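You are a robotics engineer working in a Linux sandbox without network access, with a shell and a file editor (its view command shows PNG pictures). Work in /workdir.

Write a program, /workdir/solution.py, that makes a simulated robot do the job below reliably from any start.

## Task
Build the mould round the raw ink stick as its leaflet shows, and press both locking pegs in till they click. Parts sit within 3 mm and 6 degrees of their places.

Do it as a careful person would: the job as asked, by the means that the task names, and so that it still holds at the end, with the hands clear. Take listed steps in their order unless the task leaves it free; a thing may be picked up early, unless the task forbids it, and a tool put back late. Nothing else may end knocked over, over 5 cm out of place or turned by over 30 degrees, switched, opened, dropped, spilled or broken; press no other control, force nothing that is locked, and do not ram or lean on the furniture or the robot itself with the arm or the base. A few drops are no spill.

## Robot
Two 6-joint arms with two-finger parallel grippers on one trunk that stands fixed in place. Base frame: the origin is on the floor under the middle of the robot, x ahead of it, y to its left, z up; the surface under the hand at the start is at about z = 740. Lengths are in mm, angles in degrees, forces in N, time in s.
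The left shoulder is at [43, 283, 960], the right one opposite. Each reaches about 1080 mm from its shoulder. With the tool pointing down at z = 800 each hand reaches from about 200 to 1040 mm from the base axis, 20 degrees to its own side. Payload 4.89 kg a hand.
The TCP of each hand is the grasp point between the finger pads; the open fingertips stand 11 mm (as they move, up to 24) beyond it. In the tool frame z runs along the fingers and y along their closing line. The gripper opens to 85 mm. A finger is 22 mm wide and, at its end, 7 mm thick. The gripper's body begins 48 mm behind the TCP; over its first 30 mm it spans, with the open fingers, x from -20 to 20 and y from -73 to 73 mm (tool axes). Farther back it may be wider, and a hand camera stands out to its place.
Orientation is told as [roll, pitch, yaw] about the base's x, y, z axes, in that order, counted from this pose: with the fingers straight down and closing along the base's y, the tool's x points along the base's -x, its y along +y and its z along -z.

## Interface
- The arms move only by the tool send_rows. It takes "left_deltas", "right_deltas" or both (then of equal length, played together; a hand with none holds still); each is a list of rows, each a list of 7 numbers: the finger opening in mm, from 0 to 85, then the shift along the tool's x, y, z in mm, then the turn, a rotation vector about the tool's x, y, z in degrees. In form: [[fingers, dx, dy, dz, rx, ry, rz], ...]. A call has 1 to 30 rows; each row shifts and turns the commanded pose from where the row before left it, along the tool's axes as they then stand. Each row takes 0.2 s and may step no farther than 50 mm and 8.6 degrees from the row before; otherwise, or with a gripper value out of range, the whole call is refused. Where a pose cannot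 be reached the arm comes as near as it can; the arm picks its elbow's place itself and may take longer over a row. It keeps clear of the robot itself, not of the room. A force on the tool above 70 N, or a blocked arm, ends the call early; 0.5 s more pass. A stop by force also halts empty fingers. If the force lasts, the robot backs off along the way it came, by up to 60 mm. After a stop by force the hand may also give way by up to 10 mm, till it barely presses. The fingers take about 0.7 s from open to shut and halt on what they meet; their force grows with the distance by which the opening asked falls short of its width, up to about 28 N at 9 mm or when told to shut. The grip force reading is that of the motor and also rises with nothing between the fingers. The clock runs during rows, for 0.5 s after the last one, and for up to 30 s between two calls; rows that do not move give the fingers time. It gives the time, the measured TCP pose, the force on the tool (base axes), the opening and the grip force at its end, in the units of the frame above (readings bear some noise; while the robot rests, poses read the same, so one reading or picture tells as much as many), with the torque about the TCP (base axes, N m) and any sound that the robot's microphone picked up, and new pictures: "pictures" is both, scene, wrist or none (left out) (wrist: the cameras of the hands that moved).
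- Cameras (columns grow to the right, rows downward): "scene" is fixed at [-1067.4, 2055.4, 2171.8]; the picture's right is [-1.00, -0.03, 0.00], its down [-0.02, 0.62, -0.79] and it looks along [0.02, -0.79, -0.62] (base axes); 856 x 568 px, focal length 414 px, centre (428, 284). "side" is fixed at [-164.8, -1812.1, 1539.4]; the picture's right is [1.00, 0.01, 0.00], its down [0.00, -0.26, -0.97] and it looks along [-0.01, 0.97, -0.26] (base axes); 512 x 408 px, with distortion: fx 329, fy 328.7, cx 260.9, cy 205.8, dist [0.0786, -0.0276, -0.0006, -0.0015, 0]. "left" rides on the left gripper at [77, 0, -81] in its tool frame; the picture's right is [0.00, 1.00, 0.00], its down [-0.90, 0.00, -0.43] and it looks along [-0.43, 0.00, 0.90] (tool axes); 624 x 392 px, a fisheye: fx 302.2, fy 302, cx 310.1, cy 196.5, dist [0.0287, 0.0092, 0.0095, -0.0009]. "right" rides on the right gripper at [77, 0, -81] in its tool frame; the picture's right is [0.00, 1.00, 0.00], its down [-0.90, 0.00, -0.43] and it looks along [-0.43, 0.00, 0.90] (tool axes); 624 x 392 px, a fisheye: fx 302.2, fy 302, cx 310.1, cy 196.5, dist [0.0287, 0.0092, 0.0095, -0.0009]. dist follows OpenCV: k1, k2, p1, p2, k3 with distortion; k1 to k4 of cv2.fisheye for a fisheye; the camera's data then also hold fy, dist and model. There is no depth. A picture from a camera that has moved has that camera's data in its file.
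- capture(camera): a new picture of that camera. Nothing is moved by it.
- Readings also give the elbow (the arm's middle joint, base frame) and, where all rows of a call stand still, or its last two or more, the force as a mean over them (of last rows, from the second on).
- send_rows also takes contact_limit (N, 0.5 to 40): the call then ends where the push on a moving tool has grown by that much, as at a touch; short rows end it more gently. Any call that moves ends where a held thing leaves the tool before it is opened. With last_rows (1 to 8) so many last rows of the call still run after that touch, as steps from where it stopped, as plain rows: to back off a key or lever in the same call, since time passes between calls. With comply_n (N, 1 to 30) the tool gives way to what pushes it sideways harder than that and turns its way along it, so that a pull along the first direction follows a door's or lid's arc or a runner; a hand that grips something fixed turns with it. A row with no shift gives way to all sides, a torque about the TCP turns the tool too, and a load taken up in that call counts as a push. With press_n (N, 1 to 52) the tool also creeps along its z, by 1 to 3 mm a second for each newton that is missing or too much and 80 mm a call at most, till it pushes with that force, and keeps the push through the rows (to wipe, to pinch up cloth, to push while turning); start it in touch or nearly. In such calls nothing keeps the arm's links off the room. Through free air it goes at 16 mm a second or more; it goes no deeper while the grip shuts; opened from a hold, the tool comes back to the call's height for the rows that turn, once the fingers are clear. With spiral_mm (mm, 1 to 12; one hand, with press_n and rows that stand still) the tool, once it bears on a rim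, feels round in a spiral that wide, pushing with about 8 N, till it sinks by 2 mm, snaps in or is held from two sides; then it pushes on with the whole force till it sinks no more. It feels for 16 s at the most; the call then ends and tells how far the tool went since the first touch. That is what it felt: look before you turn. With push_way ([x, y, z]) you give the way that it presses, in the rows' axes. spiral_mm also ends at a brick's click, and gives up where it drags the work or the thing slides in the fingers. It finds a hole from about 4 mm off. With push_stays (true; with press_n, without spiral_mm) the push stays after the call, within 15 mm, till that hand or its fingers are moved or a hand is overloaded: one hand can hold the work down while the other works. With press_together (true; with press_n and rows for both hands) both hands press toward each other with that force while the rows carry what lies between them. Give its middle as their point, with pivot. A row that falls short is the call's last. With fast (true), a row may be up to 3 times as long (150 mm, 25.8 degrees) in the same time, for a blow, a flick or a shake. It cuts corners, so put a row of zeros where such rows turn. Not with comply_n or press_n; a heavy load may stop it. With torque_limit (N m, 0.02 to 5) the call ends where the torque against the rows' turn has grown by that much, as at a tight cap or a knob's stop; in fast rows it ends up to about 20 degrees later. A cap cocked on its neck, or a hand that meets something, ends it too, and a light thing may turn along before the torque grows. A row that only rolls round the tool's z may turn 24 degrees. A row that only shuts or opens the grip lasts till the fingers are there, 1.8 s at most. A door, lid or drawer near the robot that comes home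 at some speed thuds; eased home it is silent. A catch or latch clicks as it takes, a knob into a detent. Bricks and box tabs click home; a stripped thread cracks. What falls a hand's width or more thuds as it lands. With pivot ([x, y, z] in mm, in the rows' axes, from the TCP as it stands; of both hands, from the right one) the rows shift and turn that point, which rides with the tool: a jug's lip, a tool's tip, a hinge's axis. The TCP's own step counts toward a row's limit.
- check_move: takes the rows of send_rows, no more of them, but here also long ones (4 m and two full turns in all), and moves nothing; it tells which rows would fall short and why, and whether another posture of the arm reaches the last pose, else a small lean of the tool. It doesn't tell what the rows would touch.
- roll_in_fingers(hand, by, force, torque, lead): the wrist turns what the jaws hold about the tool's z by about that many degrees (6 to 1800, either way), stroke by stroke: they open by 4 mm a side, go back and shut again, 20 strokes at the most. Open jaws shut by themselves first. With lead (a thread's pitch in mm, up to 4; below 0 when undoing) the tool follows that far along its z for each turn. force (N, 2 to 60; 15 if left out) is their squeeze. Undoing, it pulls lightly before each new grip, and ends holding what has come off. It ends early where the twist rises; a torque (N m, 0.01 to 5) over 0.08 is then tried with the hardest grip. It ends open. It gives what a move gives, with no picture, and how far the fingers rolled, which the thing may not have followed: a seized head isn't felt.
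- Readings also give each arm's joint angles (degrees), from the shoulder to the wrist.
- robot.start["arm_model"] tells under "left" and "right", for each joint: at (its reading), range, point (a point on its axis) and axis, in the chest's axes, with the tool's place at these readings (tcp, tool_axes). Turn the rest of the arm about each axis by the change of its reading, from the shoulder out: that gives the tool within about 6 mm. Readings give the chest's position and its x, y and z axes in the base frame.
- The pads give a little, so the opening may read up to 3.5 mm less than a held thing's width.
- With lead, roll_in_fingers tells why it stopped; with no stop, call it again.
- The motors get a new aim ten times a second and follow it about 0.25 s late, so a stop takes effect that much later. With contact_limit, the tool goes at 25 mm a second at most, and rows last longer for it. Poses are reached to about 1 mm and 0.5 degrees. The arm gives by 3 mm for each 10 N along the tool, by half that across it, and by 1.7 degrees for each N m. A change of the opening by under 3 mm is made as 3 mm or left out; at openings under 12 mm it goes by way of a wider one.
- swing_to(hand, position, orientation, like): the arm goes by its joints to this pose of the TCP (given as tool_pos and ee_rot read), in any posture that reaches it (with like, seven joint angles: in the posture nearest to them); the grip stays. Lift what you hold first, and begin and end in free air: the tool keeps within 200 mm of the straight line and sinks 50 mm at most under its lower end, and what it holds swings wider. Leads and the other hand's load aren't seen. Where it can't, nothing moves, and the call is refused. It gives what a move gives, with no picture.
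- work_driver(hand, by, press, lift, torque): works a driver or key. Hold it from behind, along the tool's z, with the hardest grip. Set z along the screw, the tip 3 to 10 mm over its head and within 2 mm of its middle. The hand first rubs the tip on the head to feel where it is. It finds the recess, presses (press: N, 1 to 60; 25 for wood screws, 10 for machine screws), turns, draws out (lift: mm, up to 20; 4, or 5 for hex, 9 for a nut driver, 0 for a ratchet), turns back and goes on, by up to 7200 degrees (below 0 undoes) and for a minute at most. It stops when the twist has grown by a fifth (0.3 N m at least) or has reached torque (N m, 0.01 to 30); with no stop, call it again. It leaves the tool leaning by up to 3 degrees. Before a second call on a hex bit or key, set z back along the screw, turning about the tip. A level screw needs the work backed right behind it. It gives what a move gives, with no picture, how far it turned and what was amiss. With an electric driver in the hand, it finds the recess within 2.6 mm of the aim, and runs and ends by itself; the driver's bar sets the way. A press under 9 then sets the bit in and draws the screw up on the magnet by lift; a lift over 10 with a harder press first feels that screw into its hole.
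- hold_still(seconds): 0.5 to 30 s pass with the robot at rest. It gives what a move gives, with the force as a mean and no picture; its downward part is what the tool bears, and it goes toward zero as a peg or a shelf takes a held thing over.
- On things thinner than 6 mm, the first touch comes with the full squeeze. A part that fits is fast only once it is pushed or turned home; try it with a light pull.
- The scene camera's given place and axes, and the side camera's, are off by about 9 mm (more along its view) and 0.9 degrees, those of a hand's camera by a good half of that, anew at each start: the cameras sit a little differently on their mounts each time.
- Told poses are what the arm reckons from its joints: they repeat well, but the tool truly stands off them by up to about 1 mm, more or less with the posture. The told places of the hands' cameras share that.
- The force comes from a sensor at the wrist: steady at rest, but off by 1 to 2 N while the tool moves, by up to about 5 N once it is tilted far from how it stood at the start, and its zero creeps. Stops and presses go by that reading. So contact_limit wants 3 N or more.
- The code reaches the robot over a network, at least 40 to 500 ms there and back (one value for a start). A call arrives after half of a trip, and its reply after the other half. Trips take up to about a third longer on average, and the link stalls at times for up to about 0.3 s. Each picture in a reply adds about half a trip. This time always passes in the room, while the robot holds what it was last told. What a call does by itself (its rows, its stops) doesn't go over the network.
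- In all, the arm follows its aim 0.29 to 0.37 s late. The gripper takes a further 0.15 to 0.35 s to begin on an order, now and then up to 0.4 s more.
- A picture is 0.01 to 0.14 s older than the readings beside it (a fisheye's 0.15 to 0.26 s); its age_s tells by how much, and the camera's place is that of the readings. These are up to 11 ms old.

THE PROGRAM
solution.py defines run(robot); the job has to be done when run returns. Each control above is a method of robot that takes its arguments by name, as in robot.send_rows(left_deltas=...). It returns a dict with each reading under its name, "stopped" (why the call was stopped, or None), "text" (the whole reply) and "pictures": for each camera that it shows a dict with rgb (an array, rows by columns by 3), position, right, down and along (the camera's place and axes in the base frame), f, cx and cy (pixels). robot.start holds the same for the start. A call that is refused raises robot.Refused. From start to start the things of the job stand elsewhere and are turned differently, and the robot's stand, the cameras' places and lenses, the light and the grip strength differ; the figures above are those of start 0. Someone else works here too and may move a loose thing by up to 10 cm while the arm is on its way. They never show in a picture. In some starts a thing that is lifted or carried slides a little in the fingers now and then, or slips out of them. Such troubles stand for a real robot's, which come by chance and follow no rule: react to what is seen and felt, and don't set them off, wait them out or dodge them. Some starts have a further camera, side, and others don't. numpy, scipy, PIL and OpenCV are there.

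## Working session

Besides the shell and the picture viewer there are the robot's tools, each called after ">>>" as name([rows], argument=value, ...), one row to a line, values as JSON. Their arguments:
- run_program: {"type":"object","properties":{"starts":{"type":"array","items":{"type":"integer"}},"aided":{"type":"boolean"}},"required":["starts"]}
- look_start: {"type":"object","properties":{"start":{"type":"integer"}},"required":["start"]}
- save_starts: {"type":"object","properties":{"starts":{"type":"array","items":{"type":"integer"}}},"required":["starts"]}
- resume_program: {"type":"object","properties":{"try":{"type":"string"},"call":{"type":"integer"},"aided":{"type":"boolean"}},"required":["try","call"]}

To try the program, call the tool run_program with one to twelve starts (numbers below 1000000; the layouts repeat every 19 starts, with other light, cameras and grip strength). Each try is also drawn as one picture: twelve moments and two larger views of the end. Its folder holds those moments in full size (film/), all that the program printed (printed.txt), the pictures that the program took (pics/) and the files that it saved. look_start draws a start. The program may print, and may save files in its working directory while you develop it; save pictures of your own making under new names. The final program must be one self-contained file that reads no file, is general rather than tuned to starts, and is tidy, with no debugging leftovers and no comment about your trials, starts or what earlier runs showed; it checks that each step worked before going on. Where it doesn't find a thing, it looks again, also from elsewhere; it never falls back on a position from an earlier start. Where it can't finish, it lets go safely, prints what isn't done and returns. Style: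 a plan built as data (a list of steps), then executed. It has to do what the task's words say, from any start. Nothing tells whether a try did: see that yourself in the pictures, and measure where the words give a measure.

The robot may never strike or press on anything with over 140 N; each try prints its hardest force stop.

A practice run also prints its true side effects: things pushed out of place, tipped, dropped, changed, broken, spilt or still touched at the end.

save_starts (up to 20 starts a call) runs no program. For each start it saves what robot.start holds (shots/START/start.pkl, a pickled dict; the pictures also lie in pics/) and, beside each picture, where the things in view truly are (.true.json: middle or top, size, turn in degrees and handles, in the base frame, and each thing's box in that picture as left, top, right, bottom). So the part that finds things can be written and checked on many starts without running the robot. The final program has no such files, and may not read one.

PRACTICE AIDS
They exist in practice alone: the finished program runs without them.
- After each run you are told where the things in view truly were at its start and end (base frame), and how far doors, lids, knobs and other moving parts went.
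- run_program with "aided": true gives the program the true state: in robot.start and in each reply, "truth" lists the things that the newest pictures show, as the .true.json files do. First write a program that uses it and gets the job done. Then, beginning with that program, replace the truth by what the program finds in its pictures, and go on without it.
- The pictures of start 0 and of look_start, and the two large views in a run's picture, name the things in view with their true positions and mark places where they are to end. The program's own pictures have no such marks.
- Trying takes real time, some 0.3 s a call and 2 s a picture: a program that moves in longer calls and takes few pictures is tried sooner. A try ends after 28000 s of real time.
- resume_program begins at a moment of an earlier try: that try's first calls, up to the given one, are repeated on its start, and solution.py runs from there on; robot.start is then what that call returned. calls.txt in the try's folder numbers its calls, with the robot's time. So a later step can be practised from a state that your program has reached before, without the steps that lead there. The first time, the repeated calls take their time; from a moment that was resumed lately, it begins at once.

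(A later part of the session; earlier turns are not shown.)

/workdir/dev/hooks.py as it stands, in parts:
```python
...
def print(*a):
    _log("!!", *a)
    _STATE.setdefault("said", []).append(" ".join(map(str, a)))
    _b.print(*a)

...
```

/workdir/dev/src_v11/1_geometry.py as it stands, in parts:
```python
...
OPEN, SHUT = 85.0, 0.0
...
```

View /workdir/runs/055_start91005/film.png

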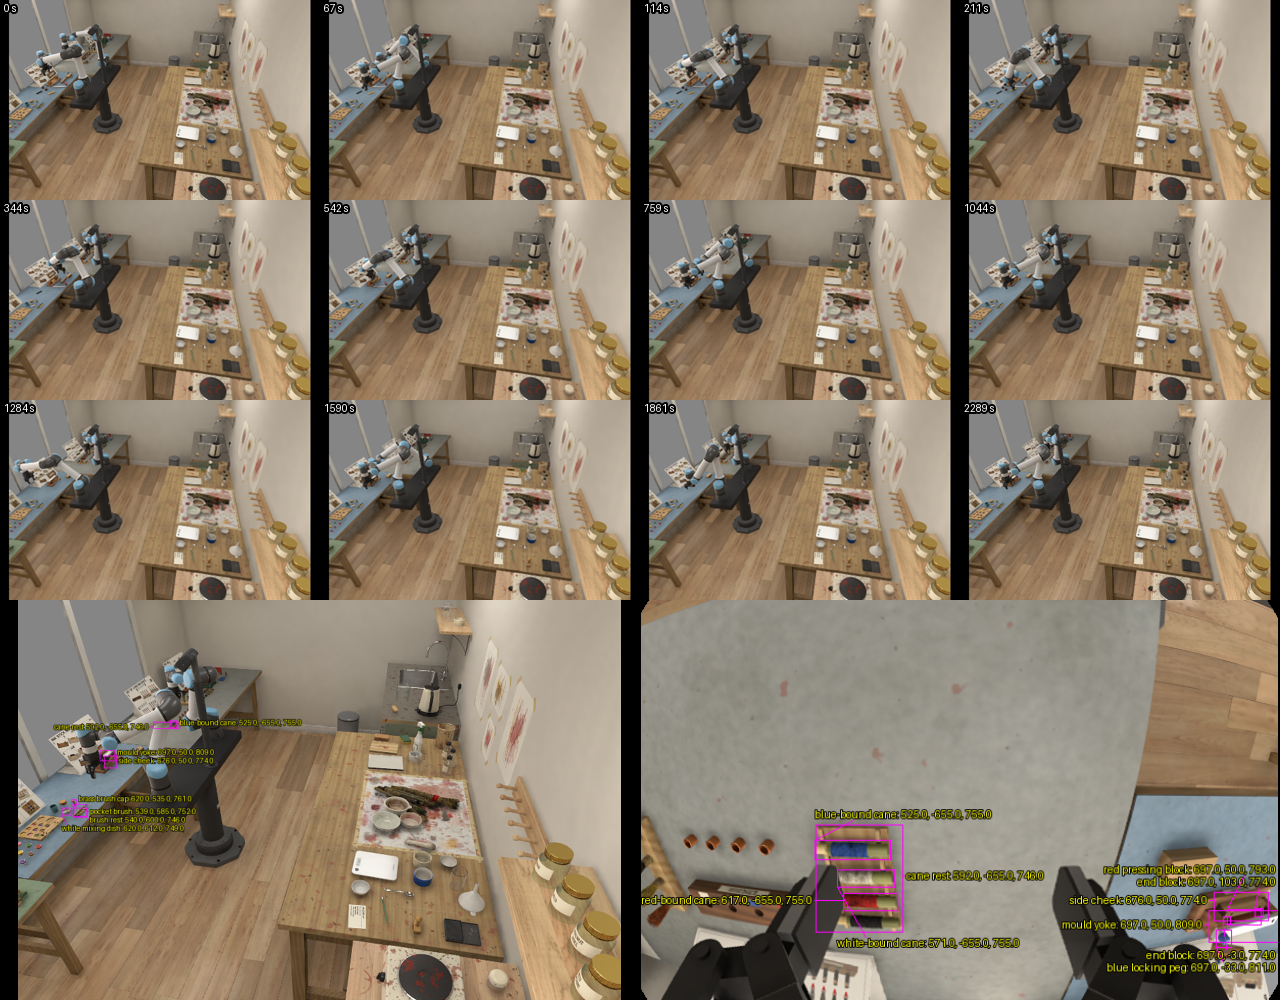

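```bash
cd /workdir/runs/055_start91005 && ls | head; ls pics | wc -l; cat printed.txt; sed -n 1,5p calls.txt | cut -c1-300; awk 'NR>=280 && NR<=400' calls.txt | cut -c1-160; cat ../../dev/strip.py
```

```text
calls.txt
film
film.png
pics
printed.txt
solution.py
634
lay the carved die on its pins: the carved die does not lie as it did
set the first side cheek: the side cheek slipped from the fingers
stick the second peg in: the locking peg slipped from the fingers
stick the second peg in: the fingers cannot get round the locking peg
stick the second peg in: no locking peg was found
stick the second peg in: no locking peg was found
stick the second peg in: no locking peg was found
Not done: stick the second peg in; press the second peg home; check the finished mould
1 4.5 s send_rows
2 7.8 s send_rows
3 8.0 s capture
4 12.2 s send_rows
5 12.5 s capture
280 826.6 s send_rows
281 826.8 s capture
282 831.8 s send_rows
283 832.1 s capture
284 837.5 s send_rows
285 837.7 s capture
286 844.2 s send_rows
287 844.5 s capture
288 851.1 s send_rows
289 851.3 s capture
290 860.0 s send_rows
291 860.2 s capture
292 866.4 s send_rows
293 866.8 s capture
294 873.1 s send_rows
295 873.4 s capture
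296 878.9 s send_rows
297 879.2 s capture
298 884.1 s send_rows
299 884.4 s capture
300 889.9 s send_rows
301 890.1 s capture
302 906.2 s send_rows
303 906.5 s capture
304 912.8 s send_rows
305 913.1 s capture
306 918.6 s send_rows
307 918.9 s capture
308 923.8 s send_rows
309 924.0 s capture
310 929.5 s send_rows
311 929.8 s capture
312 937.2 s send_rows
313 937.4 s capture
314 943.9 s send_rows
315 944.1 s capture
316 949.7 s send_rows
317 950.0 s capture
318 955.0 s send_rows
319 955.2 s capture
320 960.7 s send_rows
321 961.0 s capture
322 969.7 s send_rows
323 969.9 s capture
324 976.3 s send_rows
325 976.5 s capture
326 982.1 s send_rows
327 982.3 s capture
328 987.2 s send_rows
329 987.6 s capture
330 993.2 s send_rows
331 993.4 s capture
332 1011.1 s send_rows
333 1011.3 s capture
334 1017.7 s send_rows
335 1017.9 s capture
336 1023.4 s send_rows
337 1023.7 s capture
338 1028.7 s send_rows
339 1028.9 s capture
340 1034.5 s send_rows
341 1034.7 s capture
342 1043.5 s send_rows
343 1048.3 s send_rows
344 1048.5 s capture
345 1053.8 s send_rows
346 1054.1 s capture
347 1060.0 s send_rows
348 1060.2 s capture
349 1066.7 s send_rows
350 1066.9 s capture
351 1073.2 s send_rows
352 1073.4 s capture
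353 1081.8 s send_rows
354 1082.1 s capture
355 1088.8 s send_rows
356 1093.5 s send_rows
357 1093.7 s capture
358 1098.7 s send_rows
359 1098.9 s capture
360 1104.4 s send_rows
361 1104.6 s capture
362 1111.0 s send_rows
363 1111.2 s capture
364 1117.6 s send_rows
365 1117.8 s capture
366 1126.5 s send_rows
367 1126.8 s capture
368 1133.1 s send_rows
369 1133.3 s capture
370 1139.6 s send_rows
371 1139.8 s capture
372 1145.3 s send_rows
373 1145.5 s capture
374 1150.5 s send_rows
375 1150.7 s capture
376 1156.3 s send_rows
377 1156.6 s capture
378 1174.4 s send_rows
379 1174.7 s capture
380 1181.0 s send_rows
381 1181.3 s capture
382 1186.8 s send_rows
383 1187.1 s capture
384 1192.0 s send_rows
385 1192.3 s capture
386 1197.8 s send_rows
387 1198.1 s capture
388 1205.5 s send_rows
389 1205.7 s capture
390 1212.2 s send_rows
391 1212.5 s capture
392 1218.1 s send_rows
393 1218.3 s capture
394 1223.3 s send_rows
395 1223.6 s capture
396 1229.2 s send_rows
397 1229.4 s capture
398 1238.1 s send_rows
399 1238.3 s capture
400 1244.7 s send_rows
"""strip.py RUN first count [cols] : contact sheet of a run's hand pictures with the hand's pose"""
import sys, glob, json, os, cv2, numpy as np
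sys.path.insert(0,'/workdir'); sys.dont_write_bytecode=True
from scipy.spatial.transform import Rotation
run,first,count=sys.argv[1],int(sys.argv[2]),int(sys.argv[3]); cols=int(sys.argv[4]) if len(sys.argv)>4 else 4
M=np.eye(4); M[:3,:3]=Rotation.from_matrix(np.column_stack([[0,1,0],[0.9,0,0.43],[0.43,0,-0.9]])).as_matrix(); M[:3,3]=(-77,0,81)
fs=[f for f in glob.glob(f'/workdir/runs/{run}/pics/*.png') if 'left' in f or 'right' in f]
num=lambda f:int(os.path.basename(f).split('_')[0])
fs=[f for f in sorted(fs,key=num) if num(f)>=first][:count]
W=1260//cols; H=W*392//624; tiles=[]
for f in fs:
    m=json.load(open(f[:-3]+'json')); P=np.eye(4)
    P[:3,:3]=Rotation.from_matrix(np.column_stack([m['right'],m['down'],m['along']])).as_matrix(); P[:3,3]=m['position']
    h=P@np.linalg.inv(M); s=np.r_[h[:3,3],Rotation.from_matrix(h[:3,:3]).as_euler('xyz',degrees=True)].round().astype(int)
    t=cv2.resize(cv2.imread(f),(W,H),interpolation=cv2.INTER_AREA)
    cv2.putText(t,os.path.basename(f)[:-4]+' '+','.join(map(str,s)),(2,12),0,0.4,(0,0,255),1); tiles.append(t)
    print(os.path.basename(f),s)
while len(tiles)%cols: tiles.append(np.zeros_like(tiles[0]))
cv2.imwrite('/workdir/view/v.png',np.vstack([np.hstack(tiles[i:i+cols]) for i in range(0,len(tiles),cols)]))
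```

```bash
cd /workdir && awk 'NR>=225 && NR<=290' runs/055_start91005/calls.txt | tr '\n' ';'; echo; python3 dev/strip.py 055_start91005 232 24
```

```text
225 651.5 s send_rows;226 651.8 s capture;227 654.3 s send_rows;228 657.4 s send_rows;229 659.5 s send_rows;230 662.0 s send_rows;231 662.3 s capture;232 670.0 s send_rows;233 670.2 s capture;234 673.8 s send_rows;235 674.0 s capture;236 680.6 s send_rows;237 682.7 s send_rows;238 685.5 s send_rows;239 685.7 s capture;240 690.4 s send_rows;241 694.8 s send_rows;242 701.8 s send_rows;243 704.6 s send_rows;244 711.8 s send_rows;245 712.0 s capture;246 718.3 s send_rows;247 718.5 s capture;248 721.0 s send_rows;249 724.4 s send_rows;250 726.5 s send_rows;251 729.0 s send_rows;252 729.2 s capture;253 732.7 s send_rows;254 734.9 s send_rows;255 737.8 s send_rows;256 741.8 s send_rows;257 742.0 s capture;258 748.3 s send_rows;259 748.5 s capture;260 754.1 s send_rows;261 754.5 s capture;262 759.5 s send_rows;263 759.7 s capture;264 765.3 s send_rows;265 765.5 s capture;266 775.6 s send_rows;267 780.3 s send_rows;268 780.6 s capture;269 786.3 s send_rows;270 786.5 s capture;271 792.4 s send_rows;272 792.7 s capture;273 799.6 s send_rows;274 799.9 s capture;275 806.0 s send_rows;276 806.3 s capture;277 814.8 s send_rows;278 815.0 s capture;279 821.9 s send_rows;280 826.6 s send_rows;281 826.8 s capture;282 831.8 s send_rows;283 832.1 s capture;284 837.5 s send_rows;285 837.7 s capture;286 844.2 s send_rows;287 844.5 s capture;288 851.1 s send_rows;289 851.3 s capture;290 860.0 s send_rows;
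234_left.png [505  55 791   0   0 -47]
237_left.png [696  50 840   0   0 -90]
239_left.png [696  49 824   0   0 -90]
243_left.png [696  49 860   0   0 -90]
245_left.png [552 150 885   0   0  13]
247_left.png [551 149 797   0   0  13]
253_left.png [552 150 786   0   0  13]
255_left.png [696  49 857   0   0 -90]
257_left.png [696  50 844   0   1 -90]
261_left.png [696  50 860   0   0 -90]
265_right.png [ 628 -246  885    0   45 -105]
267_right.png [ 629 -246  797    0   45 -104]
272_right.png [ 629 -246  787    0   45 -104]
274_right.png [681 -32 883   0 -45   0]
276_right.png [681 -32 867   0 -45   0]
281_right.png [681 -32 884   0 -45   0]
287_right.png [616  54 886   0   0 -74]
290_right.png [615  53 802   0   0 -72]
295_right.png [616  53 793   0   0 -71]
300_right.png [640  44 917   0  20   0]
302_right.png [641 -13 884   0 -15 110]
304_right.png [559   9 879   0 -20  30]
307_right.png [559  79 879   0 -20 -30]
309_right.png [ 641  101  885    0  -15 -110]
```

View /workdir/view/v.png

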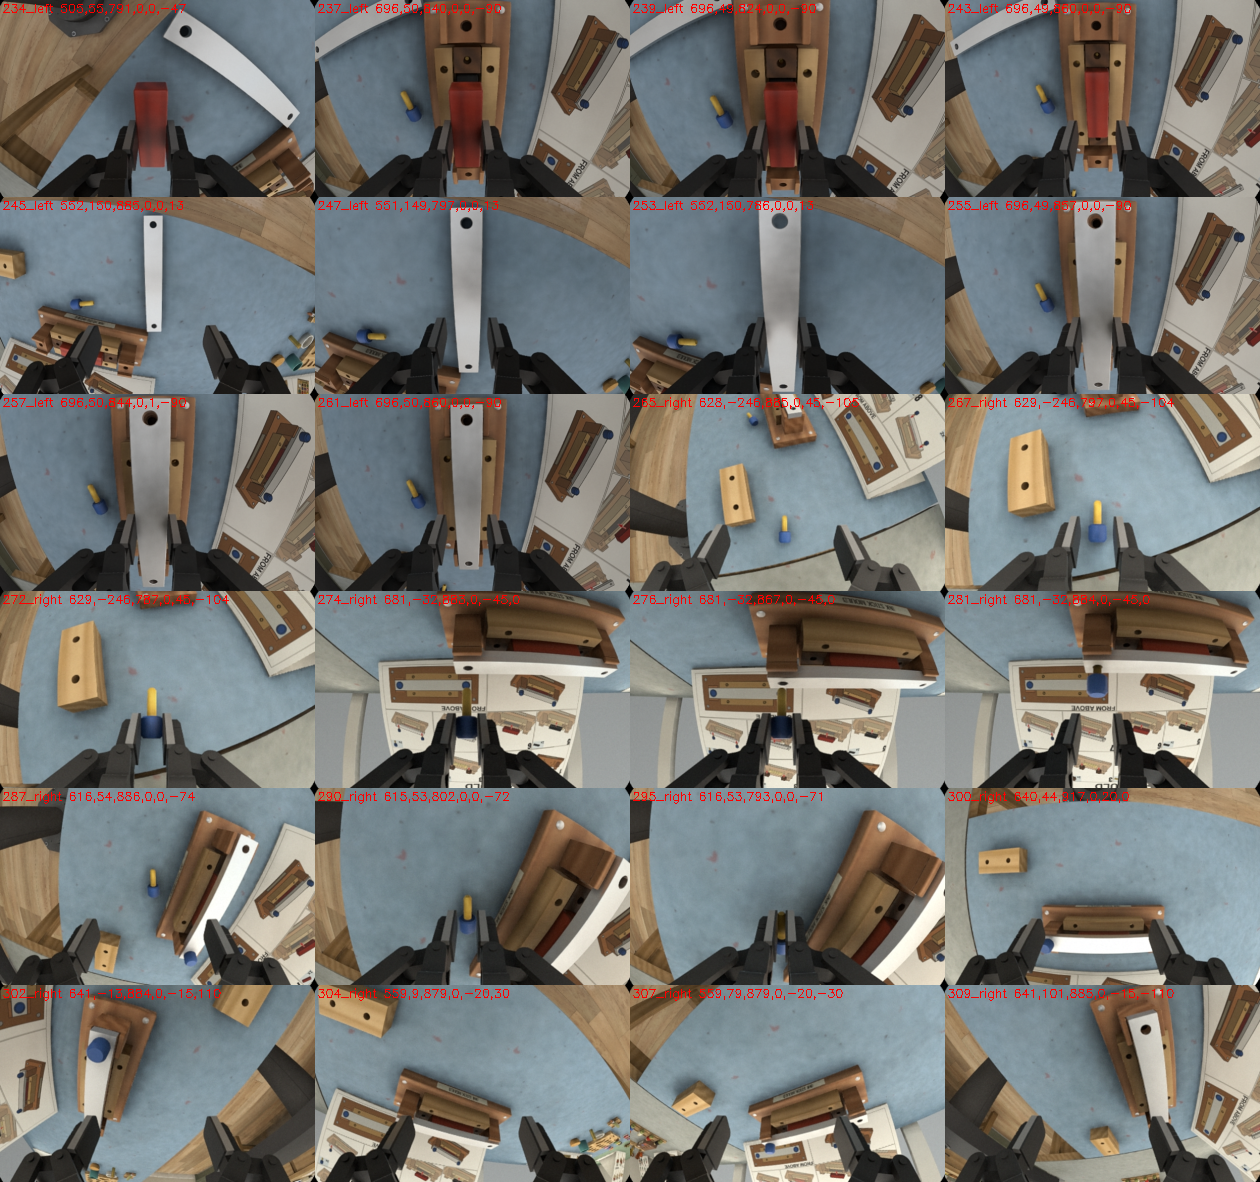

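```bash
cd /workdir && ls runs/055_start91005/pics | sed -n 1,400p | awk -F_ '$1>=285 && $1<=310' | tr '\n' ' '; python3 - <<'E'
import cv2,numpy as np
ims=[cv2.imread(f'runs/055_start91005/pics/{n}_right.png') for n in (290,295)]
ims=[cv2.resize(i[150:392,170:450],None,fx=2.3,fy=2.3,interpolation=cv2.INTER_CUBIC) for i in ims]
cv2.imwrite('view/v.png',np.hstack(ims))
E
cat dev/hooks.py
```

```text
287_right.json 287_right.png 290_right.json 290_right.png 295_right.json 295_right.png 300_right.json 300_right.png 302_right.json 302_right.png 304_right.json 304_right.png 307_right.json 307_right.png 309_right.json 309_right.png 

# ---------------------------------------------------------------- development hooks
import pickle, time as _time, builtins as _b, sys as _sys, random as _random
_N = [0]
_STATE = {}
_SABOTAGE = @SAB@
_MAXDROPS = @MAXD@

def _log(*a):
    with open("log.txt", "a") as f:
        _b.print(*a, file=f)

def print(*a):
    _log("!!", *a)
    _STATE.setdefault("said", []).append(" ".join(map(str, a)))
    _b.print(*a)

def _fmt(x):
    if isinstance(x, np.ndarray) and x.shape == (4, 4):
        return str(spelled(x).round(1).tolist())
    if isinstance(x, Thing):
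        return f"{x.kind.name}:{x.score:.2f}@{_fmt(x.pose)}"
    if isinstance(x, (Step, Kind)):
        return x.name
    if isinstance(x, Grasp):
        return f"grasp(w{x.width} m{x.moves} c{x.cost:.0f} {_fmt(x.pose)})"
    if isinstance(x, Arm):
        return x.side
    if isinstance(x, (list, tuple)):
        return "[" + ", ".join(_fmt(v) for v in x) + "]"
    if isinstance(x, View):
        return f"view{x.number}"
    if isinstance(x, np.ndarray):
        return str(x.round(1).tolist())
    if isinstance(x, float):
        return f"{x:.2f}"
    return str(x)

def _wrap(cls, name, after=None, before=False):
    inner = getattr(cls, name)
    def outer(self, *a, **k):
        if before:
            _log(f"> {name} {_fmt(a)}")
        r = inner(self, *a, **k)
        if after:
            after(self, r, *a, **k)
        return r
    setattr(cls, name, outer)

def _truth(reply):
    t = reply.get("truth")
    return [] if not t else t["things"] if isinstance(t, dict) else t

def _look2(self):
    reply = self.robot.capture(camera=self.side)
    picture = reply["pictures"][self.side]
    view = View(picture, self.pose, self.opening, self.mount)
    view.number = _N[0]; _N[0] += 1
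    view.truth = _truth(reply)
    meta = dict(picture={k: v for k, v in picture.items() if k != "rgb"}, hand=self.pose, opening=self.opening, mount=self.mount, absolute=True, side=self.side, base=self.base,
                held=None if not self.held else (self.held.kind.name, self.held.pose), truth=view.truth)
    job = _STATE.get("job")
    meta["loose"] = [(t.kind.name, t.pose) for t in job.loose + job.fallen]
    meta["seated"] = [(t.kind.name, t.pose) for t in job.seated.values()]
    meta["leaflets"] = [t.pose for t in job.leaflets]
    meta["png"] = cv2.imencode(".png", picture["rgb"][:, :, ::-1])[1]
    pickle.dump(meta, open(f"v{view.number:03d}.pkl", "wb"))
    _log(f"  view{view.number} t={self.reply['time']} {self.side} {_fmt(self.pose)} open {self.opening}")
    if self.held and view.truth:
        near = min(view.truth, key=lambda t: norm(np.array(t["centre"]) - (self.pose @ self.held.pose)[:3, 3]))
        _log("  TRUE in hand", near["name"], apply(inv(self.pose), near["centre"]).round(1), near["yaw"], near["tilt"])
    return view
Arm.look = _look2

def _sent(self, r, waypoints, **k):
    sound = [line for line in self.heard.split("\n") if line.startswith("heard")]
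    if r or k or sound:
        _log(f"  send t={self.reply['time']} {k} -> {str(r)[:70]} {sound} at {_fmt(self.pose)} aimz {self.aim[2]:.1f} F {self.reply[self.side + '_wrist_force']} open {self.opening}")
_wrap(Arm, "send", _sent)
_wrap(Arm, "grip", lambda s, r, o: _log(f"  grip {o:.1f} -> {s.opening} force {s.reply[s.side + '_grasp_force']}"))
_wrap(Arm, "approach", lambda s, r, p: _log(f"  approach miss {_fmt(inv(p) @ s.pose)}"))
def _init(s, r, robot):
    _STATE.update(job=s, dice=_random.Random(int(robot.start["left_tool_pos"][0] * 10)), drops=0)
_wrap(Job, "__init__", _init)
_wrap(Job, "take_stock", lambda s, r, *a: _log("  stock", [f"{t.kind.name}:{t.score:.2f}@{spelled(t.pose)[[0, 1, 5]].round().tolist()}" for t in s.loose]))
_wrap(Job, "survey", lambda s, r, *a: _log("  leaflets", _fmt(s.leaflets)))
_follow = Arm.follow
def _follow2(self, waypoints, step):
    start, doubt = self.aim, np.sqrt(np.diag(self.doubt))
    try:
        return _follow(self, waypoints, step)
    except Setback as e:
        _log("  FOLLOW", e, "from", _fmt(start), "to", _fmt(waypoints[-1]), "at", _fmt(self.pose), "doubt", doubt.round(2).tolist(), "joints", self.reply[self.side + "_joint angles"], "F", self.reply[self.side + "_wrist_force"], self.reply["stopped"])
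        raise
Arm.follow = _follow2
_wrap(Job, "calibrate_camera", lambda s, r, arm, *a: _log("  calibrated", arm.side, _fmt(arm.mount), _fmt(arm.base)))
_wrap(Job, "measure_held", lambda s, r, arm, *a: _log("  held", _fmt(arm.held)))
_wrap(Job, "take", lambda s, r, arm, t, g: _log("  taken", _fmt(arm.held)), before=True)
_wrap(Job, "measure_base", lambda s, r, arm, *a: _log("  base", _fmt(inv(arm.base) @ r)))
for _name in ("fit", "press", "set_down", "recover", "line_up", "hunt", "note", "review", "inspect", "drag", "clear_round"):
    if hasattr(Job, _name):
        _wrap(Job, _name, before=True)
_best = best
def best(choices):
    if _sys._getframe(1).f_code.co_name == "measure_held":
        hand = _STATE["job"].arm.pose
        _log("  hyp", [f"{m:.2f} {_fmt(inv(hand) @ p)}" for m, p in choices])
    return _best(choices)
_measure = measure
def measure(view, kind, guess, *a, **k):
    r = _measure(view, kind, guess, *a, **k)
    if _sys._getframe(1).f_code.co_name not in ("<listcomp>", "detect", "sight_base"):
        _log(f"  measure {_sys._getframe(1).f_code.co_name} {_fmt(r)} from {_fmt(guess)}")
    return r
_freely = measure_freely
def measure_freely(views, kind, guess, *a, **k):
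    r = _freely(views, kind, guess, *a, **k)
    if _sys._getframe(1).f_code.co_name == "review":
        _log(f"  reviewed {_fmt(r)} from {_fmt(guess)}")
    return r
_locate = locate
def locate(views, kind, centre, others, *a):
    t0 = _time.time()
    r = _locate(views, kind, centre, others, *a)
    pickle.dump(dict(views=[v.number for v in views], kind=kind.name, centre=centre, others=[(t.kind.name, t.pose) for t in others], found=(r.score, r.pose)),
                open(f"loc{views[0].number:03d}_{kind.name[:3]}{len(others)}.pkl", "wb"))
    true = {(t["name"], tuple(t["centre"]), t["yaw"], t["tilt"]) for v in views for t in v.truth if kind.name.split()[-1] in t["name"] and kind.name.split()[0] in t["name"]}
    _log(f"  located {_fmt(r)} in {_fmt(views)} ({_time.time() - t0:.0f}s) TRUE {[t[1:] for t in true]}")
    return r

if _SABOTAGE < 0:
    _take = Job.take
    def _take2(self, arm, thing, grasp):
        _take(self, arm, thing, grasp)
        dice, done = _STATE["dice"], _STATE.setdefault("sided", [])
        if thing.kind in done or grasp.moves or thing.kind is PEG:
            return
        done.append(thing.kind)
        if dice.random() > -_SABOTAGE:
            return
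        for roll in dice.sample([62, -62], 2):
            for z in (800, 815, 830, 845):
                tip = frame((*thing.pose[:2, 3], z), (roll, 0, arm.aim[5]))
                skin = apply(tip, gripper_skin(OPEN))
                if clearance(self.things(arm), skin) > 10 and self.ease(arm, tip, carried(tip)) > 20:
                    self.travel(arm, tip)
                    held, arm.held = arm.held, None
                    arm.grip(min(OPEN, arm.span + 25)); arm.grip(SHUT)
                    arm.held = held
                    _log("  SABOTAGE at", _fmt(arm.pose))
                    raise Setback(f"test drop of the {held.kind.name}")
    Job.take = _take2

if _SABOTAGE > 0:
    _travel = Job.travel
    def _travel2(self, arm, pose):
        dice = _STATE["dice"]
        if arm.held and _STATE["drops"] < _MAXDROPS and dice.random() < _SABOTAGE:
            _STATE["drops"] += 1
            share = dice.choice([0, 1, dice.random(), dice.random(), dice.uniform(0.7, 1)])
            point = arm.aim + share * (arm.chain.waypoint(pose) - arm.aim)
            point[2] = max(point[2], CARRY)
            _travel(self, arm, posed(point))
            tip = posed(arm.aim) @ frame(rpy=(dice.gauss(0, 8), dice.gauss(0, 5), 0))
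            arm.move(tip)
            held, arm.held = arm.held, None
            arm.grip(min(OPEN, arm.span + 6)); arm.grip(SHUT)
            arm.held = held
            _log("  SABOTAGE at", _fmt(arm.pose), round(share, 2))
            raise Setback(f"test drop of the {held.kind.name}")
        return _travel(self, arm, pose)
    Job.travel = _travel2
```

View /workdir/view/v.png

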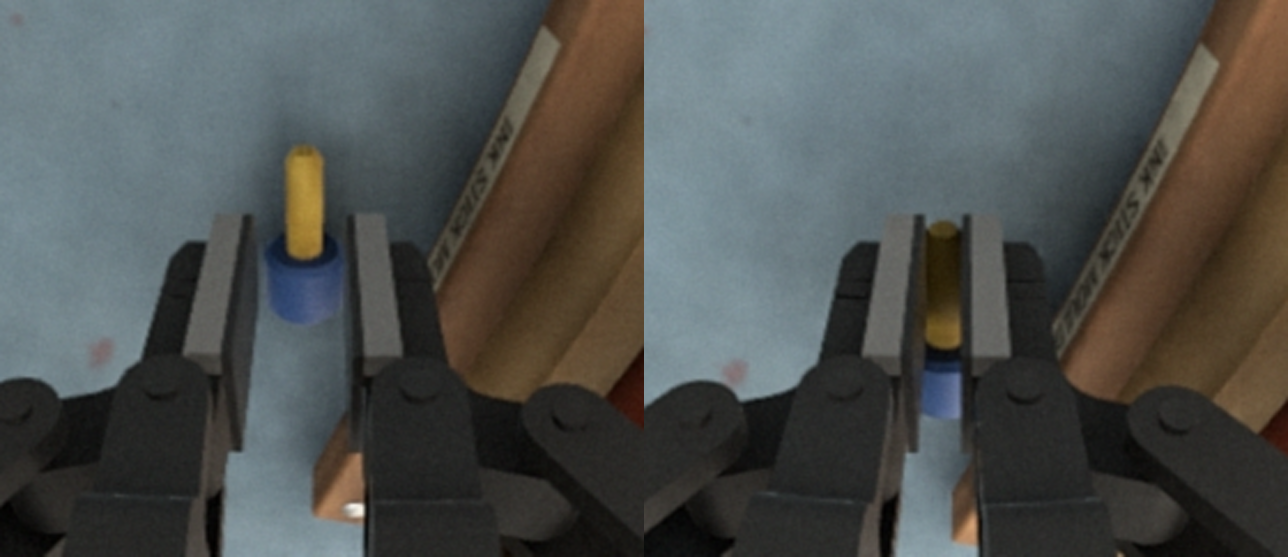

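```bash
cd /workdir && cat > solution.py <<'E'
def run(robot):
    print(robot.start["text"][:1500])
    for _ in range(3):
        for cam in ("right", "scene"):
            r = robot.capture(camera=cam)
            t = r.get("truth"); t = t["things"] if isinstance(t, dict) else t
            print(cam, r.get("time"), [(x["name"], x["centre"]) for x in t or [] if "locking" in x["name"]])
E
```

```text
(no output)
```

>>> resume_program(try="055_start91005", call=253, aided=true)

```text
start 91005: the program ran to its end; ended at 735 s after 6 calls; force stops 0; side effects: mould peg on the floor; picture: runs/056_start91005/film.png
truly, at the start (base frame, mm): carved die middle [566.0, 314.0, 746.0], turned 49.0 degrees; end block middle [681.0, 257.0, 754.0], turned 15.0 degrees; side cheek middle [572.0, -2.0, 754.0], turned -87.0 degrees; end block middle [755.0, 219.0, 754.0], turned 140.0 degrees; side cheek middle [766.0, -38.0, 754.0], turned -92.0 degrees; raw ink stick middle [738.0, 329.0, 746.0], turned -110.0 degrees; red pressing block middle [506.0, 56.0, 749.0], turned 133.0 degrees; mould yoke middle [552.0, 150.0, 746.0], turned 13.0 degrees; blue locking peg middle [633.0, -223.0, 750.0], turned 166.0 degrees; blue locking peg middle [619.0, 37.0, 749.0], turned 108.0 degrees; peg holder middle [567.0, -148.0, 756.0], turned -90.0 degrees; brass brush cap middle [620.0, 535.0, 761.0], turned -90.0 degrees; cork stopper middle [697.0, 537.0, 751.0], turned -90.0 degrees; pocket brush middle [539.0, 585.0, 752.0], turned 0.0 degrees; brush rest middle [540.0, 600.0, 746.0], turned -90.0 degrees; white mixing dish middle [620.0, 612.0, 749.0], turned -90.0 degrees
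truly, at the end (base frame, mm): carved die middle [697.0, 50.0, 766.0], turned 90.0 degrees; end block middle [697.0, 103.0, 774.0], turned 180.0 degrees; side cheek middle [676.0, 50.0, 774.0], turned -90.0 degrees; end block middle [697.0, -3.0, 774.0], turned -90.0 degrees; side cheek middle [718.0, 50.0, 774.0], turned -90.0 degrees; raw ink stick middle [697.0, 50.0, 778.0], turned -89.0 degrees; red pressing block middle [697.0, 50.0, 793.0], turned 90.0 degrees; mould yoke middle [697.0, 50.0, 809.0], turned -90.0 degrees; blue locking peg middle [697.0, -33.0, 811.0], turned -154.0 degrees; blue locking peg middle [332.0, -131.0, 10.0], turned 59.0 degrees; peg holder middle [567.0, -148.0, 756.0], turned -90.0 degrees; mould leaflet middle [894.0, -3.0, 873.0], turned -91.0 degrees; pocket brush middle [539.0, 585.0, 752.0], turned 0.0 degrees; brush rest middle [540.0, 600.0, 746.0], turned -90.0 degrees; brass brush cap middle [620.0, 535.0, 761.0], turned -90.0 degrees; white mixing dish middle [620.0, 612.0, 749.0], turned -90.0 degrees
time: 732.7
left_tool_pos: [379.8, 519.4, 1000.2]
left_ee_rot: [0.3, 0.1, -0.2]
left_wrist_force: [-0.5, 0.1, 0.0]
left_wrist_torque: [0.0, -0.09, 0.01]
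left_opening: 34.3
left_grasp_force: 0.1
left_joint angles: [-40.6, -23.6, 0.0, 129.5, 106.0, 90.3, -40.8]
left_elbow: [-64.0, 304.0, 1350.0]
right_tool_pos: [607.5, 53.6, 812.3]
right_ee_rot: [0.0, 0.0, -41.8]
right_wrist_force: [0.0, -0.2, 0.6]
right_wrist_torque: [0.04, 0.0, -0.03]
right_opening: 0.0
right_grasp_force: 24.5
right_joint angles: [30.2, 42.4, 0.0, 81.6, 124.0, 90.0, 72.0]
right_elbow: [303.9, -270.0, 1274.0]
right joints allow a turn about the tool's z of: [100.0, -240.0]
chest position: [0.0, 0.0, 959.8]
chest axes: [[1.0, 0.0, 0.0], [0.0, 1.0, 0.0], [0.0, 0.0, 1.0]]
stopped in row 7 (right hand): the held thing left the tool; the commanded pose is now the measured one
right None [('blue locking peg', [697.0, -33.0, 811.0]), ('blue locking peg', [472.0, -108.0, 750.0])]
scene None [('blue locking peg', [697.0, -33.0, 811.0]), ('blue locking peg', [406.0, -154.0, 416.0])]
right None [('blue locking peg', [697.0, -33.0, 811.0]), ('blue locking peg', [303.0, -99.0, 108.0])]
scene None [('blue locking peg', [697.0, -33.0, 811.0]), ('blue locking peg', [361.0, -147.0, 30.0])]
right None [('blue locking peg', [697.0, -33.0, 811.0]), ('blue locking peg', [370.0, -154.0, 25.0])]
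scene None [('blue locking peg', [697.0, -33.0, 811.0]), ('blue locking peg', [333.0, -131.0, 11.0])]
```

```bash
cd /workdir && cp dev/final_v11.py solution.py && grep -H "slipped" runs/*/printed.txt | sed 's/printed.txt://' | awk '{print}' | cut -c6-130; ls runs | wc -l
```

```text
010_start4/lay the carved die on its pins: the carved die slipped from the fingers
013_start104/put in the ink stick: the ink stick slipped from the fingers
013_start104/lay the yoke on the posts: the yoke slipped from the fingers
013_start108/lay the carved die on its pins: the carved die slipped from the fingers
013_start108/put in the ink stick: the ink stick slipped from the fingers
013_start108/put in the pressing block: the pressing block slipped from the fingers
013_start108/stick the first peg in: the locking peg slipped from the fingers
013_start110/set the second end block: the end block slipped from the fingers
013_start110/set the second end block: the end block slipped from the fingers
015_start106/set the first end block: the end block slipped from the fingers
015_start106/put in the ink stick: the ink stick slipped from the fingers
015_start106/stick the first peg in: the locking peg slipped from the fingers
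015_start106/stick the first peg in: the locking peg slipped from the fingers
015_start112/set the second end block: the end block slipped from the fingers
015_start113/set the second side cheek: the side cheek slipped from the fingers
015_start115/lay the carved die on its pins: the carved die slipped from the fingers
016_start36/stick the first peg in: the locking peg slipped from the fingers
019_start207/stick the first peg in: the locking peg slipped from the fingers
019_start209/put in the pressing block: the pressing block slipped from the fingers
019_start209/lay the yoke on the posts: the yoke slipped from the fingers
020_start210/set the first end block: the end block slipped from the fingers
022_start302/set the first end block: the end block slipped from the fingers
022_start302/lay the yoke on the posts: the yoke slipped from the fingers
022_start306/lay the carved die between the pins: the carved die slipped from the fingers
022_start307/lay the carved die between the pins: the carved die slipped from the fingers
026_start402/set the first side cheek: the side cheek slipped from the fingers
026_start402/stick the first peg in: the locking peg slipped from the fingers
026_start404/lay the carved die between the pins: the carved die slipped from the fingers
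026_start404/put in the pressing block: the pressing block slipped from the fingers
026_start404/stick the first peg in: the locking peg slipped from the fingers
026_start405/put in the ink stick: the ink stick slipped from the fingers
026_start405/put in the ink stick: the ink stick slipped from the fingers
026_start405/lay the yoke on the posts: the yoke slipped from the fingers
028_start510/lay the carved die between the pins: the carved die slipped from the fingers
028_start512/put in the pressing block: the pressing block slipped from the fingers
029_start70003/put in the ink stick: the ink stick slipped from the fingers
029_start70004/set the first end block: the end block slipped from the fingers
029_start70004/put in the pressing block: the pressing block slipped from the fingers
029_start70004/stick the second peg in: the locking peg slipped from the fingers
029_start70009/stick the second peg in: the locking peg slipped from the fingers
032_start70013/put in the ink stick: the ink stick slipped from the fingers
032_start70014/set the second end block: the end block slipped from the fingers
032_start70014/stick the second peg in: the locking peg slipped from the fingers
032_start70018/set the second end block: the end block slipped from the fingers
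032_start70018/set the second side cheek: the side cheek slipped from the fingers
033_start70013/lay the carved die on its pins: the carved die slipped from the fingers
034_start70032/lay the carved die on its pins: the carved die slipped from the fingers
034_start70032/set the second side cheek: the side cheek slipped from the fingers
034_start70070/lay the carved die on its pins: the carved die slipped from the fingers
034_start70070/set the first side cheek: the side cheek slipped from the fingers
034_start81009/set the second side cheek: the side cheek slipped from the fingers
034_start81011/put in the ink stick: the ink stick slipped from the fingers
046_start108/set the first end block: the end block slipped from the fingers
046_start108/put in the ink stick: the ink stick slipped from the fingers
046_start108/put in the ink stick: the ink stick slipped from the fingers
046_start304/put in the pressing block: the pressing block slipped from the fingers
046_start36/put in the pressing block: the pressing block slipped from the fingers
046_start36/stick the first peg in: the locking peg slipped from the fingers
049_start90013/lay the carved die on its pins: the carved die slipped from the fingers
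049_start90013/lay the carved die on its pins: the carved die slipped from the fingers
049_start90013/lay the carved die on its pins: the carved die slipped from the fingers
049_start90014/lay the yoke on the posts: the yoke slipped from the fingers
049_start90016/lay the carved die on its pins: the carved die slipped from the fingers
049_start90016/put in the pressing block: the pressing block slipped from the fingers
051_start90013/put in the ink stick: the ink stick slipped from the fingers
053_start601/set the first side cheek: the side cheek slipped from the fingers
053_start602/set the first end block: the end block slipped from the fingers
053_start602/stick the first peg in: the locking peg slipped from the fingers
053_start602/stick the first peg in: the locking peg slipped from the fingers
053_start603/set the first side cheek: the side cheek slipped from the fingers
053_start603/stick the first peg in: the locking peg slipped from the fingers
053_start605/lay the yoke on the posts: the yoke slipped from the fingers
054_start605/put in the ink stick: the ink stick slipped from the fingers
054_start610/set the first end block: the end block slipped from the fingers
054_start610/set the second side cheek: the side cheek slipped from the fingers
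054_start610/stick the first peg in: the locking peg slipped from the fingers
055_start91002/set the first end block: the end block slipped from the fingers
055_start91005/set the first side cheek: the side cheek slipped from the fingers
055_start91005/stick the second peg in: the locking peg slipped from the fingers
055_start91007/set the first end block: the end block slipped from the fingers
198
```

```bash
cd /workdir && for r in $(grep -l "peg slipped" runs/*/printed.txt | xargs -n1 dirname); do if [ -f $r/log.txt ]; then echo "== $r"; python3 - $r <<'E'
import sys,re
L=open(sys.argv[1]+'/log.txt').read().split('\n')
for i,l in enumerate(L):
    if 'peg slipped' in l:
        t=[x for x in L[:i] if x.startswith('> take') or x.startswith('  grip')][-2:]
        for x in t: print('   ',x[:170])
        h=[x for x in L[i:] if x.startswith('> hunt')][:1]+[x for x in L[i:] if 'located' in x][:1]
        for x in h: print('   ',x[:260])
E
fi; done
```

```text
== runs/013_start108
    > take [left, locking peg:0.91@[494.7, -38.6, 749.5, -0.0, -0.0, 89.6], grasp(w19.0 m1 c16 [-8.0, 0.0, 22.0, 0.0, -0.0, 180.0])]
      grip 0.0 -> 18.8 force 41.5
    > hunt [locking peg:1.00@[527.3, 30.7, 863.4, 0.1, 0.2, 27.9]]
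      located locking peg:0.02@[696.9, -32.0, 817.7, -179.9, 81.6, -91.0] in [view108, view109, view110, view111, view112] (1s) TRUE []
== runs/015_start106
    > take [right, locking peg:0.95@[599.0, -117.6, 749.4, -0.0, -0.0, 124.2], grasp(w19.0 m1 c16 [-12.0, 0.0, 22.0, 0.0, -0.0, 180.0])]
      grip 0.0 -> 18.9 force 31.5
    > hunt [locking peg:1.00@[588.4, -115.5, 789.8, -0.0, 0.0, 154.4]]
      located locking peg:0.92@[591.1, -118.4, 750.4, 88.4, -0.1, 138.4] in [view102, view103, view104, view105, view106] (2s) TRUE []
    > take [right, locking peg:0.95@[591.5, -119.0, 749.4, -0.0, -0.0, 138.8], grasp(w19.0 m1 c16 [-12.0, 0.0, 22.0, 0.0, -0.0, 180.0])]
      grip 0.0 -> 18.9 force 31.9
    > hunt [locking peg:1.00@[592.1, -118.6, 769.6, -0.0, -0.3, 138.9]]
      located locking peg:0.85@[579.1, -133.1, 750.2, 178.4, -0.5, 147.0] in [view109, view110, view111, view112, view113] (2s) TRUE []
== runs/016_start36
    > take [right, locking peg:0.93@[812.2, -202.8, 749.5, -0.0, 0.0, -151.8], grasp(w44.0 m1 c21 [0.0, 0.0, 19.7, 0.0, -0.0, 90.0])]
      grip 0.0 -> 44.0 force 24.8
    > hunt [locking peg:1.00@[703.1, -99.3, 791.1, 0.0, -0.2, -60.6]]
      located locking peg:0.90@[716.5, -88.4, 762.6, -48.5, -89.9, 155.8] in [view116, view117, view118, view119, view120] (3s) TRUE []
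    > take [right, locking peg:0.93@[812.2, -202.8, 749.5, -0.0, 0.0, -151.8], grasp(w44.0 m1 c21 [0.0, 0.0, 19.7, 0.0, -0.0, 90.0])]
      grip 0.0 -> 44.0 force 24.8
    > hunt [locking peg:1.00@[703.1, -99.3, 791.1, 0.0, -0.2, -60.6]]
      located locking peg:0.90@[716.5, -88.4, 762.6, -48.5, -89.9, 155.8] in [view116, view117, view118, view119, view120] (3s) TRUE []
== runs/019_start207
    > take [right, locking peg:0.87@[812.5, -204.5, 749.5, 0.0, 0.0, -152.4], grasp(w44.0 m1 c21 [0.0, 0.0, 19.7, 0.0, -0.0, 90.0])]
      grip 0.0 -> 44.0 force 41.2
    > hunt [locking peg:1.00@[724.7, -121.8, 791.8, 0.0, -0.0, -64.7]]
      located locking peg:0.91@[714.8, -31.5, 749.9, 3.8, -0.8, 102.0] in [view71, view72, view73, view74, view75] (3s) TRUE []
    > take [right, locking peg:0.87@[812.5, -204.5, 749.5, 0.0, 0.0, -152.4], grasp(w44.0 m1 c21 [0.0, 0.0, 19.7, 0.0, -0.0, 90.0])]
      grip 0.0 -> 44.0 force 41.2
    > hunt [locking peg:1.00@[724.7, -121.8, 791.8, 0.0, -0.0, -64.7]]
      located locking peg:0.91@[714.8, -31.5, 749.9, 3.8, -0.8, 102.0] in [view71, view72, view73, view74, view75] (3s) TRUE []
== runs/026_start402
    > take [left, locking peg:0.94@[540.3, 57.1, 749.5, 0.0, -0.0, 0.2], grasp(w19 m0 c0 [-24.5, 0.0, 17.0, 0.0, 45.0, 180.0])]
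      grip 0.0 -> 18.8 force 22.9
    > hunt [locking peg:1.00@[550.0, 51.3, 789.1, 0.1, 7.1, 13.9]]
      located locking peg:0.96@[559.1, 57.3, 749.6, 69.5, -1.1, 4.7] in [view136, view137, view138, view139, view140] (3s) TRUE []
    > take [left, locking peg:0.94@[540.3, 57.1, 749.5, 0.0, -0.0, 0.2], grasp(w19 m0 c0 [-24.5, 0.0, 17.0, 0.0, 45.0, 180.0])]
      grip 0.0 -> 18.8 force 22.9
    > hunt [locking peg:1.00@[550.0, 51.3, 789.1, 0.1, 7.1, 13.9]]
      located locking peg:0.96@[559.1, 57.3, 749.6, 69.5, -1.1, 4.7] in [view136, view137, view138, view139, view140] (3s) TRUE []
== runs/026_start404
    > take [right, locking peg:0.97@[599.6, 60.2, 749.5, -0.0, -0.0, 0.3], grasp(w19 m0 c0 [-24.5, 0.0, 17.0, 0.0, 45.0, 180.0])]
      grip 0.0 -> 18.7 force 37.3
    > hunt [locking peg:1.00@[686.7, -37.1, 828.1, 0.0, 63.5, -126.5]]
      located locking peg:0.91@[646.4, 6.4, 749.8, 117.9, -0.8, -138.9] in [view109, view110, view111, view112, view113] (3s) TRUE []
    > take [right, locking peg:0.97@[599.6, 60.2, 749.5, -0.0, -0.0, 0.3], grasp(w19 m0 c0 [-24.5, 0.0, 17.0, 0.0, 45.0, 180.0])]
      grip 0.0 -> 18.7 force 37.3
    > hunt [locking peg:1.00@[686.7, -37.1, 828.1, 0.0, 63.5, -126.5]]
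      located locking peg:0.91@[646.4, 6.4, 749.8, 117.9, -0.8, -138.9] in [view109, view110, view111, view112, view113] (3s) TRUE []
== runs/046_start36
    > take [right, locking peg:0.99@[659.8, -58.1, 749.5, 0.0, -0.0, -0.1], grasp(w19 m0 c0 [-24.5, 0.0, 17.0, 0.0, 45.0, 180.0])]
      grip 0.0 -> 18.8 force 24.6
    > hunt [locking peg:1.00@[662.0, -61.2, 790.8, 0.1, 1.9, -3.6]]
      located locking peg:0.97@[659.0, -56.7, 749.6, -81.3, -1.1, 4.9] in [view89, view90, view91, view92, view93] (2s) TRUE [((856.0, -27.0, 749.0), -11.0, 90), ((658.0, -58.0, 750.0), 95.0, 90)]
    > take [right, locking peg:0.99@[659.8, -58.1, 749.5, 0.0, -0.0, -0.1], grasp(w19 m0 c0 [-24.5, 0.0, 17.0, 0.0, 45.0, 180.0])]
      grip 0.0 -> 18.8 force 24.6
    > hunt [locking peg:1.00@[662.0, -61.2, 790.8, 0.1, 1.9, -3.6]]
      located locking peg:0.97@[659.0, -56.7, 749.6, -81.3, -1.1, 4.9] in [view89, view90, view91, view92, view93] (2s) TRUE [((856.0, -27.0, 749.0), -11.0, 90), ((658.0, -58.0, 750.0), 95.0, 90)]
== runs/053_start602
    > take [left, locking peg:0.97@[587.6, 185.1, 749.5, 0.0, -0.0, 65.6], grasp(w19 m0 c0 [-24.5, 0.0, 17.0, 0.0, 45.0, 180.0])]
      grip 0.0 -> 18.9 force 23.4
    > hunt [locking peg:1.00@[587.9, 185.2, 769.4, 0.1, 0.1, 65.4]]
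      located locking peg:0.92@[589.5, 191.1, 750.4, 7.2, -1.1, 64.1] in [view97, view98, view99, view100, view101] (3s) TRUE [((589.0, 191.0, 750.0), 154.0, 90), ((494.0, -39.0, 749.0), 89.0, 90)]
    > take [left, locking peg:0.97@[587.6, 185.1, 749.5, 0.0, -0.0, 65.6], grasp(w19 m0 c0 [-24.5, 0.0, 17.0, 0.0, 45.0, 180.0])]
      grip 0.0 -> 18.9 force 23.4
    > hunt [locking peg:1.00@[587.9, 185.2, 769.4, 0.1, 0.1, 65.4]]
      located locking peg:0.92@[589.5, 191.1, 750.4, 7.2, -1.1, 64.1] in [view97, view98, view99, view100, view101] (3s) TRUE [((589.0, 191.0, 750.0), 154.0, 90), ((494.0, -39.0, 749.0), 89.0, 90)]
    > take [left, locking peg:0.87@[494.6, -40.0, 749.4, 0.0, -0.0, 89.2], grasp(w7.6 m1 c16 [16.0, 0.0, 22.1, 0.0, -0.0, 180.0])]
      grip 0.0 -> 8.1 force 24.1
    > hunt [locking peg:1.00@[539.1, 58.8, 791.0, -0.4, 0.1, 1.2]]
      located locking peg:0.93@[529.4, 35.5, 750.6, -85.2, -1.1, 23.5] in [view105, view106, view107, view108, view109] (4s) TRUE [((589.0, 191.0, 750.0), 154.0, 90), ((529.0, 36.0, 750.0), 113.0, 90)]
    > take [left, locking peg:0.87@[494.6, -40.0, 749.4, 0.0, -0.0, 89.2], grasp(w7.6 m1 c16 [16.0, 0.0, 22.1, 0.0, -0.0, 180.0])]
      grip 0.0 -> 8.1 force 24.1
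    > hunt [locking peg:1.00@[539.1, 58.8, 791.0, -0.4, 0.1, 1.2]]
      located locking peg:0.93@[529.4, 35.5, 750.6, -85.2, -1.1, 23.5] in [view105, view106, view107, view108, view109] (4s) TRUE [((589.0, 191.0, 750.0), 154.0, 90), ((529.0, 36.0, 750.0), 113.0, 90)]
== runs/053_start603
    > take [right, locking peg:0.96@[633.2, -222.7, 749.5, 0.0, -0.0, 75.9], grasp(w19 m0 c0 [-24.5, 0.0, 17.0, 0.0, 45.0, 180.0])]
      grip 0.0 -> 18.7 force 23.9
    > hunt [locking peg:1.00@[633.5, -212.5, 790.3, -0.1, 5.1, 81.9]]
      located locking peg:0.84@[632.6, -218.8, 749.7, -13.5, -0.6, 76.2] in [view137, view138, view139, view140, view141] (2s) TRUE [((619.0, 37.0, 749.0), 108.0, 90), ((633.0, -219.0, 750.0), 167.0, 90)]
    > take [right, locking peg:0.96@[633.2, -222.7, 749.5, 0.0, -0.0, 75.9], grasp(w19 m0 c0 [-24.5, 0.0, 17.0, 0.0, 45.0, 180.0])]
      grip 0.0 -> 18.7 force 23.9
    > hunt [locking peg:1.00@[633.5, -212.5, 790.3, -0.1, 5.1, 81.9]]
      located locking peg:0.84@[632.6, -218.8, 749.7, -13.5, -0.6, 76.2] in [view137, view138, view139, view140, view141] (2s) TRUE [((619.0, 37.0, 749.0), 108.0, 90), ((633.0, -219.0, 750.0), 167.0, 90)]
== runs/054_start610
    > take [left, locking peg:0.97@[539.1, 32.3, 749.5, 0.0, -0.0, -0.1], grasp(w19 m0 c0 [-24.5, 0.0, 17.0, 0.0, 45.0, 180.0])]
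      grip 0.0 -> 18.9 force 21.9
    > hunt [locking peg:1.00@[614.3, -6.4, 817.9, -0.2, 54.0, 107.4]]
      located locking peg:0.90@[644.4, -127.3, 750.4, -20.5, -0.8, -66.7] in [view147, view148, view149, view150, view151] (2s) TRUE [((638.0, 290.0, 749.0), -173.0, 90), ((643.0, -127.0, 750.0), -157.0, 90)]
    > take [left, locking peg:0.97@[539.1, 32.3, 749.5, 0.0, -0.0, -0.1], grasp(w19 m0 c0 [-24.5, 0.0, 17.0, 0.0, 45.0, 180.0])]
      grip 0.0 -> 18.9 force 21.9
    > hunt [locking peg:1.00@[614.3, -6.4, 817.9, -0.2, 54.0, 107.4]]
      located locking peg:0.90@[644.4, -127.3, 750.4, -20.5, -0.8, -66.7] in [view147, view148, view149, view150, view151] (2s) TRUE [((638.0, 290.0, 749.0), -173.0, 90), ((643.0, -127.0, 750.0), -157.0, 90)]
```

```bash
cd /workdir && cat > dev/probe_slip.py <<'E'
import random, os, numpy as np
def peg(robot):
    out = []
    for cam in ("right", "scene"):
        t = robot.capture(camera=cam).get("truth"); t = t["things"] if isinstance(t, dict) else t
        out += [x["centre"] for x in t or [] if "locking" in x["name"] and x["centre"][2] < 800]
    return out[-1] if out else None
def run(robot):
    d = random.Random(os.urandom(8))
    shut, rise = @SHUT@, @RISE@
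    o = robot.start["right_opening"]
    s = lambda rows, **k: robot.send_rows(right_deltas=rows, pictures="none", **k)
    s([[o, 0, 0, 2, 0, 0, 0]] * 11, contact_limit=7)
    r = s([[shut, 0, 0, 0, 0, 0, 0]] * 4)
    print("shut", shut, "rise", rise, "open", r["right_opening"], "F", r["right_grasp_force"])
    first = min(rise, 20)
    r = s([[shut, 0, 0, -first / 4, 0, 0, 0]] * 4 + [[shut, 0, 0, 0, 0, 0, 0]] * 4)
    w = d.uniform(4, 7.5)
    rows = [[shut, 0, 0, -(rise - first) / 2, 0, 0, 0]] * 2 + [[shut, 0, -2, 0, 0, 0, -w]] * 14
    for k in range(4):
        if r["stopped"] or "left the tool" in r["text"]:
            break
        r = s(rows if k == 0 else [[shut, 0, 2 * (k % 2 * 2 - 1), 0, 0, 0, w * (k % 2 * 2 - 1)]] * 14)
    print("call", k, r["stopped"], "at", r["right_tool_pos"], r["right_ee_rot"], "open", r["right_opening"])
    robot.hold_still(seconds=2)
    p = peg(robot)
    print("peg", p, "went", p and round(float(np.hypot(p[0] - r["right_tool_pos"][0], p[1] - r["right_tool_pos"][1]))))
E
sed -e 's/@SHUT@/0/' -e 's/@RISE@/40/' dev/probe_slip.py > solution.py
```

```text
(no output)
```

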